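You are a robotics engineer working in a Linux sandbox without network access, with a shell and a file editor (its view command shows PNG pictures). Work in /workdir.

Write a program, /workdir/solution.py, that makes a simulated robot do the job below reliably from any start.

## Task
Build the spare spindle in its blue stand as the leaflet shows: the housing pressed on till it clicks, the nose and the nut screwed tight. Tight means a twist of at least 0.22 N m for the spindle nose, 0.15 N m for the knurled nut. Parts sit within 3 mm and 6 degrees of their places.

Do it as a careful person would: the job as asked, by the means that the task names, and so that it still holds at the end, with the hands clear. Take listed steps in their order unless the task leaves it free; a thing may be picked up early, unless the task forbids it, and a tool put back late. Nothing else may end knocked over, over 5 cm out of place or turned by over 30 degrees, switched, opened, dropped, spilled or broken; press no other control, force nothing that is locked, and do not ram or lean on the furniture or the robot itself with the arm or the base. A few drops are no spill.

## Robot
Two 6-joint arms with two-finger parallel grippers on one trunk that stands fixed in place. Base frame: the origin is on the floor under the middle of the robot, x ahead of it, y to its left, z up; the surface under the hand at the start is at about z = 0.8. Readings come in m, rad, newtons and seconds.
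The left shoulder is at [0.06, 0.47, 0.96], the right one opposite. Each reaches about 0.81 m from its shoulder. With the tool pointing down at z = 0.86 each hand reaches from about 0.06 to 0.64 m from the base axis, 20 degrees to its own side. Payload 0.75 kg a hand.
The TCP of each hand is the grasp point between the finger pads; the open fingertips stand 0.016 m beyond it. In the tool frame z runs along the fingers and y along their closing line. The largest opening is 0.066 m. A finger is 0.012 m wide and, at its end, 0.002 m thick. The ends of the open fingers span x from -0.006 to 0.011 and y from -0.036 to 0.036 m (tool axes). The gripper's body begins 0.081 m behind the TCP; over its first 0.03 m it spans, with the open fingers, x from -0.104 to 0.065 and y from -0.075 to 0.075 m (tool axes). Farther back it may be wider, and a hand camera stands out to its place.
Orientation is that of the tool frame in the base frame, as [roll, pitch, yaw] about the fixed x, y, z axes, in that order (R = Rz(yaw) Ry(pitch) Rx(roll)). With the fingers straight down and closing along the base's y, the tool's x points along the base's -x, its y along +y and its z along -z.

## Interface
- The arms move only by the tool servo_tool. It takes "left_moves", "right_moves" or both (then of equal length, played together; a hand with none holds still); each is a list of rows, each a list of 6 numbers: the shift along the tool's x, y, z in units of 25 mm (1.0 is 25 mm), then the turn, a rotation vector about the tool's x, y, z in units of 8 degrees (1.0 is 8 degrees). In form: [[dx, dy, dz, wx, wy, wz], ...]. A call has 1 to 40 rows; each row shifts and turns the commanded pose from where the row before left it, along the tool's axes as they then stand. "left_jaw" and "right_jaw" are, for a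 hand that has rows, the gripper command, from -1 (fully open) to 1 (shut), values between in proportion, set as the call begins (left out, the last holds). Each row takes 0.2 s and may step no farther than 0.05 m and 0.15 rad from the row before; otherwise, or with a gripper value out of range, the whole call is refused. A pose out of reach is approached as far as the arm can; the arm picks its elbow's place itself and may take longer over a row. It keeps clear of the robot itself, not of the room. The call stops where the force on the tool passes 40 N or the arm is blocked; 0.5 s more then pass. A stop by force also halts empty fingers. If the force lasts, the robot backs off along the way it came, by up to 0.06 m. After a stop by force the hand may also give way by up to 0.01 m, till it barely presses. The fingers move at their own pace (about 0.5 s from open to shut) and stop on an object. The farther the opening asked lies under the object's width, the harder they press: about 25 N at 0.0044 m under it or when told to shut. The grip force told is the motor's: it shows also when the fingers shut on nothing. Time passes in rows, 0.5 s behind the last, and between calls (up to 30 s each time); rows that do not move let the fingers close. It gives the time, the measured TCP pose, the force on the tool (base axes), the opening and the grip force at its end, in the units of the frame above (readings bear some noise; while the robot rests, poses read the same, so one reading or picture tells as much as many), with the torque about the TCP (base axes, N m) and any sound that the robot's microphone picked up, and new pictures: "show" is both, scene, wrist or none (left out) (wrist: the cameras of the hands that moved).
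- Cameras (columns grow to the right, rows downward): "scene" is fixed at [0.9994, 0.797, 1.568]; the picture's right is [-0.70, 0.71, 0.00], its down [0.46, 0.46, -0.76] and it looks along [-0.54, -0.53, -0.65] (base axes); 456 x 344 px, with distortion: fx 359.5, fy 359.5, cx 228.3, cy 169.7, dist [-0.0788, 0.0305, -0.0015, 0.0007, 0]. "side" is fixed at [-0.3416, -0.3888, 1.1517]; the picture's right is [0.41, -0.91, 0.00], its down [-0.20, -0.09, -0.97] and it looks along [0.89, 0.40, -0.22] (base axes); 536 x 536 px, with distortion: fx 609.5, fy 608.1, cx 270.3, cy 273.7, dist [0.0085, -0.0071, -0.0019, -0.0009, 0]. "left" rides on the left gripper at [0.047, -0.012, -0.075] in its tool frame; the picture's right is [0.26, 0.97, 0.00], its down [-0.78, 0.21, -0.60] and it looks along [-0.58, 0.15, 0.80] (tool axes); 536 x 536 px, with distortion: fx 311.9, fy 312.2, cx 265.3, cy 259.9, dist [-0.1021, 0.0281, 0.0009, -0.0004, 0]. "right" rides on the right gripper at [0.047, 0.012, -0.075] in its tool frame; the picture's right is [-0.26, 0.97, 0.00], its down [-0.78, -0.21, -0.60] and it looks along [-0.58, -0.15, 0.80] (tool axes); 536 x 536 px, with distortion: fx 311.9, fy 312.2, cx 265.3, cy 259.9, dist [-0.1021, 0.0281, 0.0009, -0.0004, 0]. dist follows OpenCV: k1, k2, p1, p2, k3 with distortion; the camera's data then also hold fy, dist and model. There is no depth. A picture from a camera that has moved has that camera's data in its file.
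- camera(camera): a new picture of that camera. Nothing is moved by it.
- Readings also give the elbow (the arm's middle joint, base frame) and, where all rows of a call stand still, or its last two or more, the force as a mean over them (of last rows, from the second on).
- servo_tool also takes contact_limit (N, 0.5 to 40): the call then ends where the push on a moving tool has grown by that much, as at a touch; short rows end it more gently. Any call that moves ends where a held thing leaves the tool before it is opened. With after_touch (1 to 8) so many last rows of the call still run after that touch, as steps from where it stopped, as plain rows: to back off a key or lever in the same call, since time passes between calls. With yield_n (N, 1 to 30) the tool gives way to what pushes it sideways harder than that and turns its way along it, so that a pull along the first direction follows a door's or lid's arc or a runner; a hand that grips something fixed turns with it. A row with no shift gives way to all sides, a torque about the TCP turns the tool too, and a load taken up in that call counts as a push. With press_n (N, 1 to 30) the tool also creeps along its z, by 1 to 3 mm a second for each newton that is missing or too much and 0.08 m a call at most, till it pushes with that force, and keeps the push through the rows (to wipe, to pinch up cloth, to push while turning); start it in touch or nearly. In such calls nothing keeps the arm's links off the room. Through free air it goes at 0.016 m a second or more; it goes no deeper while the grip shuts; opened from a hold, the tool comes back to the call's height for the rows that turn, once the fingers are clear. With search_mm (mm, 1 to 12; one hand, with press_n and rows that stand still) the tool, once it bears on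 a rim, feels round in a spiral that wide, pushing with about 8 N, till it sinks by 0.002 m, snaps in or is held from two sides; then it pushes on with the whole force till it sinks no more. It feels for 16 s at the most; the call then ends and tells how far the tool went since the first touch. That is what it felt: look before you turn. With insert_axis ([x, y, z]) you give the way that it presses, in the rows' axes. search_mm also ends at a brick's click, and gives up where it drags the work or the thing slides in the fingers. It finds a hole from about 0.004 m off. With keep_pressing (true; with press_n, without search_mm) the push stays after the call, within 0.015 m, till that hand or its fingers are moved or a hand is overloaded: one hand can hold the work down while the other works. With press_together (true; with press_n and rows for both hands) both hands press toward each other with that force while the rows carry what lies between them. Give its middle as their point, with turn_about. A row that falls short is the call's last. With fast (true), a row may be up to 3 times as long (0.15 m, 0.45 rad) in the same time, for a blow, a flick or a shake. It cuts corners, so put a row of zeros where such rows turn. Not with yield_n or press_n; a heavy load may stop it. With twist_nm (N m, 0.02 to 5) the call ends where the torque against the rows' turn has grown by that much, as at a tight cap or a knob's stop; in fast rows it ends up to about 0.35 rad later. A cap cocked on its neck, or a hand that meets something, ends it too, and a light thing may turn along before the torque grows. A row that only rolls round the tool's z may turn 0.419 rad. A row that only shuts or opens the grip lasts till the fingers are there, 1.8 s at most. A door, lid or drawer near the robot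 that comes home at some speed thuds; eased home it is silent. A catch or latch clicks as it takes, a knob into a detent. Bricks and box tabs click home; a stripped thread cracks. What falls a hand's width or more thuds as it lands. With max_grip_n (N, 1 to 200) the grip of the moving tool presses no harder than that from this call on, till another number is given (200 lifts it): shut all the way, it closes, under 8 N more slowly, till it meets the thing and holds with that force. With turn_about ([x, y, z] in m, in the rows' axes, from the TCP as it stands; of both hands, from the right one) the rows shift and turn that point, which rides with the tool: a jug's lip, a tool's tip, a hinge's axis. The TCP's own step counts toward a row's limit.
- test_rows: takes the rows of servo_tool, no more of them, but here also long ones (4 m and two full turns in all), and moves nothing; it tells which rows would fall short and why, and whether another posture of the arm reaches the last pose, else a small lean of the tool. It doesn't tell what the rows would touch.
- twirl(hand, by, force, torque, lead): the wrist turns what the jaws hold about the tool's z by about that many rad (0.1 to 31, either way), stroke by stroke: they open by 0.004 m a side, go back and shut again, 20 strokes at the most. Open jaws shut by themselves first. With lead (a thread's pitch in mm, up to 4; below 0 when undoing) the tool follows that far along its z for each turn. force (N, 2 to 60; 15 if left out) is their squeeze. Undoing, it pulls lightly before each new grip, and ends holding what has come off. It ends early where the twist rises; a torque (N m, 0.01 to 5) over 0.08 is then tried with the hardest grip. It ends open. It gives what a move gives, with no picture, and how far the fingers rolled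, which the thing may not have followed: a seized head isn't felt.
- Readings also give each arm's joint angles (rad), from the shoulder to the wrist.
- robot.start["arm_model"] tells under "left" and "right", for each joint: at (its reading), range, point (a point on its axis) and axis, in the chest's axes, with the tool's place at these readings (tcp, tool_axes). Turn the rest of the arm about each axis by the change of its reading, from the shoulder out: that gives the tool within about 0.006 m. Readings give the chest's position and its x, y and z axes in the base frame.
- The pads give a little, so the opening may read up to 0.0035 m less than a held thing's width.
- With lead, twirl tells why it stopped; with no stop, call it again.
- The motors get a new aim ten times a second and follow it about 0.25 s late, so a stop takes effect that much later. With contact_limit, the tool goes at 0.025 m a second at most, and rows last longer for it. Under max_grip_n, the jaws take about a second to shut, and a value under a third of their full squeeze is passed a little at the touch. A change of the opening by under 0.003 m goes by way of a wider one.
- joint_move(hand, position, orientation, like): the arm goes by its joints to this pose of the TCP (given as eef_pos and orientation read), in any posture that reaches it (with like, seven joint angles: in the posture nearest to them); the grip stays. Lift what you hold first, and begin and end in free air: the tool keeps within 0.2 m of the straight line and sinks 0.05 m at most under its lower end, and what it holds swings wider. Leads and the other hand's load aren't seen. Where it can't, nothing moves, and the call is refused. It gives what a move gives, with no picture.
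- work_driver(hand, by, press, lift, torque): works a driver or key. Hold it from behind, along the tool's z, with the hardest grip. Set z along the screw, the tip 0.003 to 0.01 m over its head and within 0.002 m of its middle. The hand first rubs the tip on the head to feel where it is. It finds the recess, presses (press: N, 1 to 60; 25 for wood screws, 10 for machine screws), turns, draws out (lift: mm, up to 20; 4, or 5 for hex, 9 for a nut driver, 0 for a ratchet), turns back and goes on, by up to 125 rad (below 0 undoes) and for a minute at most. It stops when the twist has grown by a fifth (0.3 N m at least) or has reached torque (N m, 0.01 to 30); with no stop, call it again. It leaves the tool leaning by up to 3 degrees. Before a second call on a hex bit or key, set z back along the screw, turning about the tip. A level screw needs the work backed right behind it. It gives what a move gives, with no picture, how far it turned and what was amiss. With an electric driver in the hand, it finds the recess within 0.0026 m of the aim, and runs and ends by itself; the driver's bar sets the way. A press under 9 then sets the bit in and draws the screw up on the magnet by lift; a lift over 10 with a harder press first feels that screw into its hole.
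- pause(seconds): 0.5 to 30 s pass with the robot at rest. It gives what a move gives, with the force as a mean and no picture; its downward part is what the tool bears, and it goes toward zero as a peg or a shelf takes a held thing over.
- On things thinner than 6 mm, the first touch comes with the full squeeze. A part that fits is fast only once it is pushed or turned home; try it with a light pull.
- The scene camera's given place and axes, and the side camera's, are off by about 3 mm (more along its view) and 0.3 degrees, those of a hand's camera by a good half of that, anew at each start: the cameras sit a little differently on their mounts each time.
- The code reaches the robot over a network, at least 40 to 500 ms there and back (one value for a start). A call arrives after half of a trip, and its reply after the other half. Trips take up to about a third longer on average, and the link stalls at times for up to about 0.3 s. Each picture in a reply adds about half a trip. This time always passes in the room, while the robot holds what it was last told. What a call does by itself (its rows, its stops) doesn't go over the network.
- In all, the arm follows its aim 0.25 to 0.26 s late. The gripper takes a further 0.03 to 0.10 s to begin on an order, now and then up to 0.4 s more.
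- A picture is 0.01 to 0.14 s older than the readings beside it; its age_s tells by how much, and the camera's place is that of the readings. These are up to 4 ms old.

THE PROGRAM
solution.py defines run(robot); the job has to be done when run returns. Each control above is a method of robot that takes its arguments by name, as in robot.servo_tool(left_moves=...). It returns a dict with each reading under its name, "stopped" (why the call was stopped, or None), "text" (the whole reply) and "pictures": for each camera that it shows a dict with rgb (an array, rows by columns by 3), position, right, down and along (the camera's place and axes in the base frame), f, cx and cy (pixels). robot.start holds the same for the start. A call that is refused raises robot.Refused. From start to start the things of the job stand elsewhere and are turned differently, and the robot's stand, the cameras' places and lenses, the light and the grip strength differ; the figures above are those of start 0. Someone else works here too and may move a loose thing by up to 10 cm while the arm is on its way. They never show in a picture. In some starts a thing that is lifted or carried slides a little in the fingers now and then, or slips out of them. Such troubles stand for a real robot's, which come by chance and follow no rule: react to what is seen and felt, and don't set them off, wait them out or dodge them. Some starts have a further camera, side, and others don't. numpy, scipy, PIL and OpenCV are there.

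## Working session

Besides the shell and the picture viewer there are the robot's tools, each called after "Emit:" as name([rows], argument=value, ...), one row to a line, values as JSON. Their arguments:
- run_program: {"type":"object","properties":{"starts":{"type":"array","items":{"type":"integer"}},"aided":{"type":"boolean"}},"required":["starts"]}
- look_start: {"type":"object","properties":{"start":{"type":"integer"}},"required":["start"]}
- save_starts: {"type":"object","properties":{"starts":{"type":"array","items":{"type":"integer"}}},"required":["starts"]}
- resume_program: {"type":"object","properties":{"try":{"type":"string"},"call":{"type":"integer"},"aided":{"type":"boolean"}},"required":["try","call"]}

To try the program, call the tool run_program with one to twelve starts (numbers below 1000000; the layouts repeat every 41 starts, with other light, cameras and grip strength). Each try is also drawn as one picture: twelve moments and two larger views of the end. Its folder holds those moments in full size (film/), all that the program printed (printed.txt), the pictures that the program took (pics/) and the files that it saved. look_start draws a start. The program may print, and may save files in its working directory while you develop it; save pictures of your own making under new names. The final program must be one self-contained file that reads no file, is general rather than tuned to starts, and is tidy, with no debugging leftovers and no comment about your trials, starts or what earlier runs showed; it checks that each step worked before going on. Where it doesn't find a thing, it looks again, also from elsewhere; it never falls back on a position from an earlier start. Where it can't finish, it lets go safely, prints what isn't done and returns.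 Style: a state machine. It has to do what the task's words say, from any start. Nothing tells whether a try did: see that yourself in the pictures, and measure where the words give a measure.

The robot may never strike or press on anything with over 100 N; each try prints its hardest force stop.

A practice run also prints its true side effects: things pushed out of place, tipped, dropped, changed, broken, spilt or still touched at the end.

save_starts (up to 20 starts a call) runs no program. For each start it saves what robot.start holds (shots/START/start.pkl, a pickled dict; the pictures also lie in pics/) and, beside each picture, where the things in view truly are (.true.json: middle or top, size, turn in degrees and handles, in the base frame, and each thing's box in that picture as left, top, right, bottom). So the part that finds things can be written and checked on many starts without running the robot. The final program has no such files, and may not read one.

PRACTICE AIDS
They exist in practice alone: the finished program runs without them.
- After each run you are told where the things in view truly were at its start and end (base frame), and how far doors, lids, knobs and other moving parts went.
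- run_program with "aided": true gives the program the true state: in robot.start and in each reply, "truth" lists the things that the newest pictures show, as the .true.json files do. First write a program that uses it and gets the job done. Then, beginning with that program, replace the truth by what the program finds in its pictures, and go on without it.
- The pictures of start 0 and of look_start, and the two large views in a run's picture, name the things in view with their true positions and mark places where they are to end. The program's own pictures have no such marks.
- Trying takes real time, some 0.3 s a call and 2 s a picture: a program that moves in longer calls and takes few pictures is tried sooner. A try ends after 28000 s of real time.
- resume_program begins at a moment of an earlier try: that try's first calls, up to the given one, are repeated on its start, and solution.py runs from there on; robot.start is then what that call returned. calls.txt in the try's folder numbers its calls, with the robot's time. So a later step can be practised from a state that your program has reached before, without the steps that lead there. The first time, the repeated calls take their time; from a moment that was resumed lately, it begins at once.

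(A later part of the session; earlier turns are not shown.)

Emit:
run_program(starts=[0,3,13], aided=true)

```text
start 0: the program ran to its end; ended at 43 s after 27 calls; force stops 0; side effects: none; picture: runs/008_start0/film.png
truly, at the start (base frame, m): rear cover middle [0.349, 0.209, 0.823], turned -38.0 degrees; small bearing middle [0.26, -0.135, 0.811], turned -45.0 degrees; rotor middle [0.475, 0.215, 0.89], turned -90.0 degrees; cooling fan middle [0.248, 0.063, 0.805], turned 162.0 degrees; large bearing middle [0.347, -0.319, 0.806], turned 153.0 degrees; dust ring middle [0.425, -0.192, 0.814], turned 3.0 degrees; brass collet middle [0.311, -0.212, 0.819], turned 135.0 degrees; long trimming burr middle [0.485, -0.23, 0.835], turned -90.0 degrees; motor housing middle [0.355, 0.106, 0.847], turned 146.0 degrees; spindle nose middle [0.46, -0.135, 0.828], turned -90.0 degrees; knurled nut middle [0.371, -0.15, 0.821], turned -117.0 degrees; spindle build stand middle [0.395, -0.01, 0.826], turned -90.0 degrees; spindle kit board middle [0.4, -0.01, 0.82], turned -90.0 degrees; toggle clamp lever middle [0.629, -0.097, 0.917], turned to -0.0 degrees (shut 0.0, open 62.0)
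truly, at the end (base frame, m): rear cover middle [0.349, 0.209, 0.823], turned -38.0 degrees; small bearing middle [0.26, -0.135, 0.811], turned -45.0 degrees; rotor middle [0.475, 0.215, 0.89], turned -90.0 degrees; cooling fan middle [0.248, 0.063, 0.805], turned 162.0 degrees; large bearing middle [0.347, -0.319, 0.806], turned 153.0 degrees; dust ring middle [0.425, -0.192, 0.814], turned 3.0 degrees; brass collet middle [0.311, -0.212, 0.819], turned 135.0 degrees; long trimming burr middle [0.485, -0.23, 0.835], turned -90.0 degrees; motor housing middle [0.355, 0.106, 0.847], turned 146.0 degrees; spindle nose middle [0.46, -0.135, 0.828], turned -90.0 degrees; knurled nut middle [0.371, -0.15, 0.821], turned -117.0 degrees; spindle build stand middle [0.395, -0.01, 0.826], turned -90.0 degrees; spindle kit board middle [0.4, -0.01, 0.82], turned -90.0 degrees; toggle clamp lever middle [0.629, -0.097, 0.917], turned to -0.0 degrees (shut 0.0, open 62.0); black router burr middle [0.69, 0.181, 0.85], turned 0.0 degrees; toggle clamp arm middle [0.768, -0.097, 0.916], turned to 0.0 degrees (shut -1.0, open 100.0)
truly, parts that move: toggle clamp lever turns from 0 (shut) to 62 (open) degrees: -0 at the start, -0 to -0 on the way, -0 at the end; toggle clamp arm turns from -1 (shut) to 100 (open) degrees: 0 at the start, 0 to 0 on the way, 0 at the end
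1797875401.382495
left 1 [  2.   -0.8 -12.    2.7  -5.6   2.9] [-3.3, 2.8, -1.8] [-0.07, -0.05, 0.0]
right 1 [  1.   -3.8 -12.    6.6   3.2  -0.4] [-3.5, -2.6, -1.7] [0.04, -0.11, -0.01]
left -1 [ -1.7 -41.    9.   -2.2 -13.    0.5] [3.6, -4.2, 0.2] [0.1, 0.06, 0.0]
right -1 [ -6.9 -32.2   1.3   1.9 -14.7 -10.9] [4.0, 3.6, 0.8] [-0.09, 0.13, -0.03]
left 1 [  0.5  -0.7 -20.7   6.5   5.   -2.4] [-4.0, 3.2, -0.4] [-0.07, -0.04, 0.04]
right 1 [ -4.1  -6.5  -3.9  12.2  -7.9 -10. ] [-3.4, -3.5, -1.8] [0.06, -0.11, -0.02]
left -1 [ -1.6 -31.9   5.   -6.1 -13.5  -0.7] [3.2, -3.2, 0.5] [0.11, 0.05, -0.02]
right -1 [ -9.5 -36.2   4.    7.6 -10.3 -16.8] [3.3, 3.4, 0.9] [-0.06, 0.12, 0.0]
left pause [ -0.8 -30.7   2.2  -6.6 -11.8   0.2] [2.2, -3.4, 0.8] [0.06, 0.07, 0.0]
right pause [ -8.9 -33.8   0.5  10.   -7.  -16.5] [2.9, 3.0, 0.2] [-0.03, 0.09, -0.02]
left pause [ -1.5 -28.4  -0.8  -3.   -9.2  -4.8] [1.4, -2.7, -0.3] [0.08, 0.03, -0.01]
right pause [ -8.9 -32.6   0.4   9.9  -8.1 -16.5] [3.0, 2.7, -0.3] [-0.02, 0.0, -0.02]
0.0329 0.033 0.1
0.0161 0.0158 0.1
0.0 0.0001 19.9
1 -1.0 -5.4 [ -3.7  -1.6   0.2  23.4  -5.7 -28.1] [1.2 2.1] [-0.15, 0.07, 0.01] None
2 -0.9 -9.1 [ -4.   -1.   -0.6  21.3  -3.5 -24.8] [0.  3.8] [-0.17, 0.11, 0.01] None
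3 0.0 -9.0 [ -2.9   7.1  -2.4  20.5   1.2 -23.2] [-2.6  9.5] [-0.21, 0.13, 0.0] None
4 1.0 -8.9 [ -3.   14.2  -0.2  21.3  -2.1 -24.1] [-3.3 10.9] [-0.24, 0.13, 0.02] None
5 2.6 -9.0 [ -3.4  19.8   2.3  23.1  -1.2 -26.2] [-5.4 14.4] [-0.24, 0.15, 0.02] None
6 3.8 -9.2 [ -2.9  26.2   3.   23.2   0.8 -25.9] [-6.9 17.8] [-0.28, 0.16, 0.02] None
7 4.8 -9.3 [ -3.4  32.9   5.5  28.1  -3.5 -29.5] [-8.2 19. ] [-0.28, 0.18, 0.01] None
8 6.1 -9.0 [ -3.   40.1   6.7  25.2  -2.9 -28. ] [-9.  21.2] [-0.29, 0.17, -0.01] None
9 7.8 -9.0 [ -2.6  46.4   6.7  26.1   2.7 -28.7] [-9.9 24. ] [-0.3, 0.24, 0.02] None
1797875445.1704044

start 3: the program ran to its end; ended at 43 s after 28 calls; force stops 0; side effects: none; picture: runs/008_start3/film.png
truly, at the start (base frame, m): rear cover middle [0.431, 0.057, 0.823], turned 17.0 degrees; small bearing middle [0.396, -0.098, 0.806], turned -24.0 degrees; rotor middle [0.625, 0.265, 0.89], turned -90.0 degrees; cooling fan middle [0.463, 0.189, 0.815], turned -93.0 degrees; large bearing middle [0.398, 0.128, 0.806], turned 169.0 degrees; dust ring middle [0.476, -0.187, 0.814], turned 135.0 degrees; brass collet middle [0.45, -0.084, 0.819], turned -160.0 degrees; long trimming burr middle [0.635, -0.18, 0.835], turned -90.0 degrees; motor housing middle [0.43, 0.296, 0.847], turned -85.0 degrees; spindle nose middle [0.564, -0.085, 0.828], turned -70.0 degrees; knurled nut middle [0.524, -0.267, 0.811], turned 142.0 degrees; spindle build stand middle [0.545, 0.04, 0.826], turned -90.0 degrees; spindle kit board middle [0.55, 0.04, 0.82], turned -90.0 degrees
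truly, at the end (base frame, m): rear cover middle [0.431, 0.057, 0.823], turned 17.0 degrees; small bearing middle [0.396, -0.098, 0.806], turned -24.0 degrees; rotor middle [0.625, 0.265, 0.89], turned -90.0 degrees; cooling fan middle [0.463, 0.189, 0.815], turned -93.0 degrees; large bearing middle [0.398, 0.128, 0.806], turned 169.0 degrees; dust ring middle [0.476, -0.187, 0.814], turned 135.0 degrees; brass collet middle [0.45, -0.084, 0.819], turned -160.0 degrees; long trimming burr middle [0.635, -0.18, 0.835], turned -90.0 degrees; motor housing middle [0.43, 0.296, 0.847], turned -85.0 degrees; spindle nose middle [0.564, -0.085, 0.828], turned -70.0 degrees; knurled nut middle [0.524, -0.267, 0.811], turned 142.0 degrees; spindle build stand middle [0.545, 0.04, 0.826], turned -90.0 degrees; spindle kit board middle [0.55, 0.04, 0.82], turned -90.0 degrees; toggle clamp lever middle [0.779, -0.047, 0.917], turned to -0.0 degrees (shut 0.0, open 62.0); black router burr middle [0.84, 0.231, 0.85], turned 0.0 degrees; collet nut middle [0.84, 0.258, 0.85], turned 0.0 degrees
truly, parts that move: toggle clamp lever turns from 0 (shut) to 62 (open) degrees: -0 at the start, -0 to -0 on the way, -0 at the end
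1797875401.336027
left 1 [ 3.5 -3.1 -7.2 -3.7 -6.1  8.7] [-3.5, 2.3, -2.3] [-0.11, -0.04, 0.0]
right 1 [  2.4  -2.2 -18.4   3.1   6.    5.8] [-2.6, -4.0, -1.6] [0.04, -0.05, 0.02]
left -1 [  2.9 -34.   -6.1 -11.   -2.1   8.2] [2.4, -4.3, 0.8] [0.12, 0.05, -0.02]
right -1 [  0.6 -29.9  -5.6  -7.5  -1.6   5.7] [3.5, 4.3, 1.8] [-0.02, 0.1, 0.01]
left 1 [  5.4  -2.3 -18.8  -4.    7.5  12.7] [-3.2, 3.3, -1.2] [-0.15, -0.04, 0.03]
right 1 [  4.1   2.4 -26.8   1.1   8.1   2.7] [-2.4, -2.5, -1.5] [0.01, -0.06, 0.02]
left -1 [ -1.8 -38.7   7.9  -8.7  -9.7   0.9] [4.3, -3.8, 1.7] [0.15, 0.06, -0.02]
right -1 [  3.1 -31.   -3.6  -6.1  -3.6   3.5] [3.6, 3.3, -0.4] [-0.03, 0.06, 0.01]
left pause [ -0.5 -37.2   5.6  -6.9  -8.8   0.6] [2.8, -2.9, 0.4] [0.06, 0.06, 0.01]
right pause [  4.  -29.9  -4.9  -6.9  -3.3   4.9] [1.6, 2.0, 0.1] [0.0, 0.02, -0.01]
left pause [  0.3 -35.1   3.   -7.6  -6.2   1.7] [1.2, -2.5, 0.5] [0.1, 0.06, -0.01]
right pause [  4.4 -28.4  -6.1  -7.3  -3.6   5.5] [1.9, 2.4, 0.3] [0.01, 0.04, 0.02]
0.0329 0.0331 0.0
0.0161 0.0169 0.1
0.0 0.0 19.2
1 -1.4 -6.6 [ -3.9  -3.8   2.1  12.4 -10.4 -15.9] [1.2 1.5] [0.11, 0.12, -0.02] None
2 -1.0 -9.4 [ -4.2  -2.5   3.6  12.9 -11.1 -16.6] [-0.3  3.6] [0.13, 0.11, -0.05] None
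3 -0.1 -9.5 [ -3.8   3.3   4.7  10.6 -11.  -14.3] [-1.8  7.4] [0.15, 0.19, 0.02] None
4 0.7 -9.7 [ -3.1   8.8   6.8   7.5 -13.6  -9.3] [-4.7  9.1] [0.15, 0.18, 0.0] None
5 2.6 -9.7 [-3.3 13.1  9.3  8.  -9.4 -9.9] [-5.8 12. ] [0.18, 0.2, -0.04] None
6 3.8 -9.7 [-3.1 19.  10.2  8.  -8.2 -9.9] [-5.9 15. ] [0.2, 0.21, -0.04] None
7 4.7 -9.6 [ -3.   24.8  12.3   8.  -10.2  -9.8] [-7.2 16.8] [0.22, 0.22, 0.02] None
8 6.0 -9.9 [ -3.4  30.4  11.7   8.9  -5.1 -10.9] [-8.2 21.3] [0.25, 0.24, 0.02] None
9 7.1 -9.9 [-2.8 36.4 12.7  8.3 -5.1 -9.9] [-8.6 20.6] [0.23, 0.25, -0.01] None
10 8.1 -9.8 [ -3.5  42.5  13.8  12.   -5.4 -13.9] [-10.3  22.6] [0.19, 0.28, -0.02] None
1797875443.7461803

start 13: the program ran to its end; ended at 47 s after 26 calls; force stops 0; side effects: none; picture: runs/008_start13/film.png
truly, at the start (base frame, m): rear cover middle [0.372, 0.006, 0.823], turned -42.0 degrees; small bearing middle [0.314, -0.127, 0.813], turned -21.0 degrees; rotor middle [0.525, 0.065, 0.89], turned -90.0 degrees; cooling fan middle [0.451, 0.07, 0.815], turned -58.0 degrees; large bearing middle [0.327, -0.206, 0.816], turned 95.0 degrees; dust ring middle [0.524, -0.307, 0.814], turned -51.0 degrees; brass collet middle [0.524, -0.183, 0.819], turned -42.0 degrees; long trimming burr middle [0.535, -0.38, 0.835], turned -90.0 degrees; motor housing middle [0.473, -0.006, 0.847], turned -19.0 degrees; spindle nose middle [0.454, -0.272, 0.828], turned 72.0 degrees; knurled nut middle [0.504, -0.466, 0.812], turned -52.0 degrees; spindle build stand middle [0.445, -0.16, 0.826], turned -90.0 degrees; spindle kit board middle [0.45, -0.16, 0.82], turned -90.0 degrees; toggle clamp lever middle [0.679, -0.247, 0.917], turned to -0.0 degrees (shut 0.0, open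 62.0); spindle leaflet middle [0.45, 0.398, 0.933], turned -85.0 degrees; carbon offcut middle [0.765, -0.429, 0.911], turned -90.0 degrees
truly, at the end (base frame, m): rear cover middle [0.372, 0.006, 0.823], turned -42.0 degrees; small bearing middle [0.314, -0.127, 0.813], turned -21.0 degrees; rotor middle [0.525, 0.065, 0.89], turned -90.0 degrees; cooling fan middle [0.451, 0.07, 0.815], turned -58.0 degrees; large bearing middle [0.327, -0.206, 0.816], turned 95.0 degrees; dust ring middle [0.524, -0.307, 0.814], turned -51.0 degrees; brass collet middle [0.524, -0.183, 0.819], turned -42.0 degrees; long trimming burr middle [0.535, -0.38, 0.835], turned -90.0 degrees; motor housing middle [0.473, -0.006, 0.847], turned -19.0 degrees; spindle nose middle [0.454, -0.272, 0.828], turned 72.0 degrees; knurled nut middle [0.504, -0.466, 0.812], turned -52.0 degrees; spindle build stand middle [0.445, -0.16, 0.826], turned -90.0 degrees; spindle kit board middle [0.45, -0.16, 0.82], turned -90.0 degrees; toggle clamp lever middle [0.679, -0.247, 0.917], turned to -0.0 degrees (shut 0.0, open 62.0); black router burr middle [0.74, 0.031, 0.85], turned 0.0 degrees; toggle clamp arm middle [0.818, -0.247, 0.916], turned to 0.0 degrees (shut -1.0, open 100.0)
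truly, parts that move: toggle clamp lever turns from 0 (shut) to 62 (open) degrees: -0 at the start, -0 to -0 on the way, -0 at the end; toggle clamp arm turns from -1 (shut) to 100 (open) degrees: 0 at the start, 0 to 0 on the way, 0 at the end
1797875401.3609405
left 1 [  4.6   0.9 -20.4   0.9   4.9   6.8] [-3.7, 3.4, -1.0] [-0.09, -0.05, 0.03]
right 1 [  3.   -3.4 -14.3  -0.7   1.5   2.8] [-1.8, -4.2, -1.7] [0.06, -0.08, -0.01]
left -1 [ -5.4 -28.4  -5.3   2.5  -6.5  -8. ] [4.3, -3.1, 1.0] [0.12, 0.05, -0.03]
right -1 [ -2.5 -40.2   6.8   0.1  -8.8  -3.8] [3.7, 3.7, 0.5] [-0.05, 0.09, -0.01]
left 1 [  1.8   0.1 -11.2   1.6  -7.2   1.7] [-3.0, 3.5, -2.6] [-0.09, -0.05, -0.01]
right 1 [ -0.6  -3.1 -15.7   3.3   2.6  -1.3] [-2.9, -3.0, -1.2] [0.05, -0.08, -0.02]
left -1 [ -3.3 -28.2   3.1  -3.3 -14.3  -4.3] [3.5, -3.5, 0.3] [0.08, 0.03, -0.01]
right -1 [ -0.2 -36.3   6.6  -3.2 -12.5  -1. ] [3.2, 3.3, 0.9] [0.0, 0.08, 0.0]
left pause [ -2.1 -25.5  -0.8  -4.2 -13.   -2.6] [2.4, -2.5, 0.4] [0.08, 0.04, -0.02]
right pause [  0.9 -33.4   3.7  -4.2 -12.5   0.7] [2.8, 3.1, 0.1] [-0.07, 0.08, -0.03]
left pause [ -2.2 -23.3  -4.1  -1.2 -10.   -5.2] [2.1, -1.6, -0.4] [0.09, 0.03, -0.05]
right pause [  1.9 -31.3   1.   -6.   -9.8   3.5] [2.4, 1.4, 1.0] [-0.02, 0.08, -0.03]
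0.0328 0.0329 0.1
0.0168 0.0168 0.0
0.0003 0.0 20.3
1 -0.6 -4.4 [  4.   -0.2   1.1 -17.2  -5.9  19.9] [0.8 1.8] [-0.04, 0.09, -0.02] None
2 -0.5 -9.3 [  4.6  -2.5  -0.7 -29.3   0.   34.7] [1. 2.] [-0.06, 0.08, -0.01] None
3 -0.3 -13.1 [  4.1  -2.7   1.7 -17.1  -4.   22.4] [0.9 2.2] [-0.06, 0.09, 0.03] None
4 0.5 -13.2 [  5.1   6.5  -0.2 -25.8  -0.4  29.3] [-2.6  8.7] [-0.13, 0.15, 0.03] None
5 1.4 -13.2 [  3.6  15.4   0.5 -12.   -1.9  15.3] [-4.3 12.3] [-0.14, 0.16, -0.01] None
6 3.0 -13.4 [ 2.7 22.8 -0.3 -5.8  4.5  7.6] [-7.  16.9] [-0.15, 0.18, 0.01] None
7 4.4 -13.3 [ 2.5 30.9  1.4  2.8  3.7 -1.1] [-9.2 20.2] [-0.17, 0.23, 0.0] None
8 6.0 -13.4 [ 2.1 38.2  2.9 -2.2  5.   0.4] [-11.3  23.8] [-0.21, 0.17, -0.01] None
1797875445.2181222
```

```bash
cd /workdir; ls; ls dev; wc -l dev/*.py; cat dev/kin.py; cat dev/logw.py; cat solution.py
```

```text
dev
pics
runs
shots
solution.py
start0
v
__pycache__
ba.py
kin.py
logw.py
mask_left.npy
mask_right.npy
mont.py
poses007.pkl
poses007b.pkl
rect.py
t1.py
t2.py
t3.py
t4.py
t5.py
t6.py
t7.py
t8.py
vis.py
   43 dev/ba.py
   37 dev/kin.py
   31 dev/logw.py
   12 dev/mont.py
   12 dev/rect.py
   14 dev/t1.py
   12 dev/t2.py
   12 dev/t3.py
   12 dev/t4.py
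   28 dev/t5.py
   41 dev/t6.py
   10 dev/t7.py
   30 dev/t8.py
  156 dev/vis.py
  450 total
import numpy as np
from scipy.spatial.transform import Rotation as Rot
np.set_printoptions(precision=4,suppress=True,linewidth=170)
UP=np.array([0,0,1.])
SH={'left':np.array([0.06,0.47,0.96]),'right':np.array([0.06,-0.47,0.96])}
L1,L2,L3,OFF=0.30594,0.3,0.1997,0.1974
def Ry(a): c,s=np.cos(a),np.sin(a); return np.array([[c,0,s],[0,1,0],[-s,0,c]])
def Rz(a): c,s=np.cos(a),np.sin(a); return np.array([[c,-s,0],[s,c,0],[0,0,1]])
def Rx(a): c,s=np.cos(a),np.sin(a); return np.array([[1,0,0],[0,c,-s],[0,s,c]])
def frame(R,p):
    T=np.eye(4); T[:3,:3]=R; T[:3,3]=p; return T
def fk(h,q,P=None):
    l1,l2,l3,off=P if P is not None else (L1,L2,L3,OFF)
    A=Rz(q[0]); F=A@Ry(q[1]+q[2]); R=F@Rz(q[3])@Ry(q[4])@Rz(q[5])
    return frame(R,SH[h]+l1*(A@Ry(q[1]+off))[:,2]+l2*F[:,2]+l3*R[:,2])
def ik(h,T):
    w=T[:3,3]-L3*T[:3,2]-SH[h]; d=np.linalg.norm(w)
    c=(d*d-L1*L1-L2*L2)/(2*L1*L2)
    if abs(c)>1: return None
    e=np.arccos(c); az=np.arctan2(w[1],w[0])
    s=np.arctan2(np.hypot(w[0],w[1]),w[2])-np.arctan2(L2*np.sin(e),L1+L2*np.cos(e))
    M=(Rz(az)@Ry(s+e)).T@T[:3,:3]
    return np.array([az,s-OFF,e+OFF,np.arctan2(M[1,2],M[0,2]),np.arccos(np.clip(M[2,2],-1,1)),np.arctan2(M[2,1],-M[2,0])])
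def pose(r,h): return frame(Rot.from_euler('xyz',r[h+'_orientation']).as_matrix(),r[h+'_eef_pos'])
def joints(r,h):
    q=np.array(r[h+'_joint angles'])[[0,1,3,4,5,6]]
    return q*([-1,1,1,-1,1,-1] if h=='left' else 1)
def rows(A,B,n=None):
    rv=Rot.from_matrix(A[:3,:3].T@B[:3,:3]).as_rotvec(); d=B[:3,3]-A[:3,3]
    if n is None: n=int(max(1,np.ceil(np.linalg.norm(d)/0.04),np.ceil(np.linalg.norm(rv)/0.13)))
    out=[]; rv=rv/n; R=A[:3,:3]; d=d/n
    for i in range(n):
        out.append([*(R.T@d/0.025),*(rv/np.radians(8))]); R=R@Rot.from_rotvec(rv).as_matrix()
    return [[float(x) for x in r] for r in out]
def lean(h,p,th,daz=0,spin=0):
    d=np.asarray(p)-SH[h]; az=np.arctan2(d[1],d[0])+daz
    return frame(Rz(az)@Ry(np.pi-th)@Rz(spin),p)
"""Development wrapper: logs every call and reply."""
import pickle, cv2, numpy as np, time, os
class Log:
    def __init__(s, robot, path='log.pkl'):
        s._r=robot; s.Refused=robot.Refused; s.start=robot.start; s.n=0; s._f=open(path,'wb'); s.tag=''
        s._put('start',{},robot.start,0)
    def _put(s,name,kw,r,dt):
        q=dict(r)
        if 'pictures' in q and q['pictures']:
            q['pictures']={c:{**p,'rgb':cv2.imencode('.png',np.ascontiguousarray(p['rgb']))[1]} for c,p in q['pictures'].items()}
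        pickle.dump(dict(n=s.n,name=name,kw=kw,r=q,dt=dt,tag=s.tag),s._f); s._f.flush()
    def __getattr__(s,name):
        f=getattr(s._r,name)
        def g(**kw):
            t=time.time(); s.n+=1
            try: r=f(**kw)
            except s.Refused as e:
                s._put(name,kw,{'refused':str(e)},time.time()-t); raise
            s._put(name,kw,r,time.time()-t); return r
        return g
def load(path,decode=True):
    out=[]
    with open(path,'rb') as f:
        while True:
            try: e=pickle.load(f)
            except EOFError: break
            if decode:
                for p in (e['r'].get('pictures') or {}).values(): p['rgb']=cv2.imdecode(p['rgb'],1)
            if out and e['name']=='camera': e['r']={**{k:x for k,x in out[-1]['r'].items() if k!='pictures'},**e['r']}
            out.append(e)
    return out
import sys; sys.path.insert(0,'/workdir/dev')
from t8 import *
from logw import Log
import time
def run(robot):
    robot=Log(robot); print(time.time())
    T={t['name']:t for t in robot.start['truth']}; S=np.array(T['spindle build stand']['centre'])
    C={}; Q={}
    for h in SH:
        s=np.sign(SH[h][1]); C[h]=lean(h,[0.38,0.12*s,1.03],0.6); Q[h]=ik(h,C[h])
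        r=robot.joint_move(hand=h,position=C[h][:3,3].tolist(),orientation=Rot.from_matrix(C[h][:3,:3]).as_euler('xyz').tolist())
    def go(B,n=2,still=1,**kw):
        for h in B: kw[h+'_moves']=rows(C[h],B[h],n)+[[0]*6]*still; C[h]=B[h]
        return robot.servo_tool(**kw)
    def lag(r,h): return (ikn(h,C[h],Q[h])-ikn(h,pose(r,h),Q[h]))*1e3
    for d in (1,-1,1,-1):
        sg=np.array([1,1,-1,1,1,1])*d
        r=go({h:fk(h,Q[h]+0.04*sg) for h in SH})
        for h in SH: print(h,d,lag(r,h).round(1),r[h+'_force'],r[h+'_torque'])
    for i in range(2):
        r=robot.pause(seconds=3)
        for h in SH: print(h,'pause',lag(r,h).round(1),r[h+'_force'],r[h+'_torque'])
    for j in (0,0.5,1):
        r=go({h:fk(h,Q[h]) for h in SH},1,3,left_jaw=j,right_jaw=j,show='wrist'); print(r['left_gripper_width'],r['right_gripper_width'],r['left_grip_force'])
    h='right' if S[1]<0 else 'left'; o='left' if h=='right' else 'right'
    d=unit(np.r_[(S-SH[h])[:2],0]); p=np.r_[S[:2]+np.array([-0.035,0.035*np.sign(SH[h][1])]),0.875]
    go({h:lean(h,p+[0,0,0.1],0.6)},6); 
    do=unit(np.r_[(p-SH[o])[:2],0])
    go({o:lean(o,p-0.10*do+[0,0,0.07],0.7)},8,show='wrist')
    r=go({h:lean(h,p,0.6)},5); Q[h]=ik(h,C[h]); robot.camera(camera=o)
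    for k in range(1,16):
        r=go({h:lean(h,p-[0,0,0.004*k],0.6)},1,2); M=pose(r,h)
        print(k,((M[:3,3]-p)@d*1e3).round(1),((M[2,3]-p[2])*1e3).round(1),lag(r,h).round(1),np.array([d@r[h+'_mean force'],r[h+'_mean force'][2]]).round(1),r[h+'_torque'],r['stopped'])
        if abs(r[h+'_mean force'][2])>22: break
    robot.camera(camera=o)
    go({h:lean(h,p+[0,0,0.03],0.6)},5,**{h+'_jaw':-1}); robot.camera(camera=o)
    print(time.time())
```

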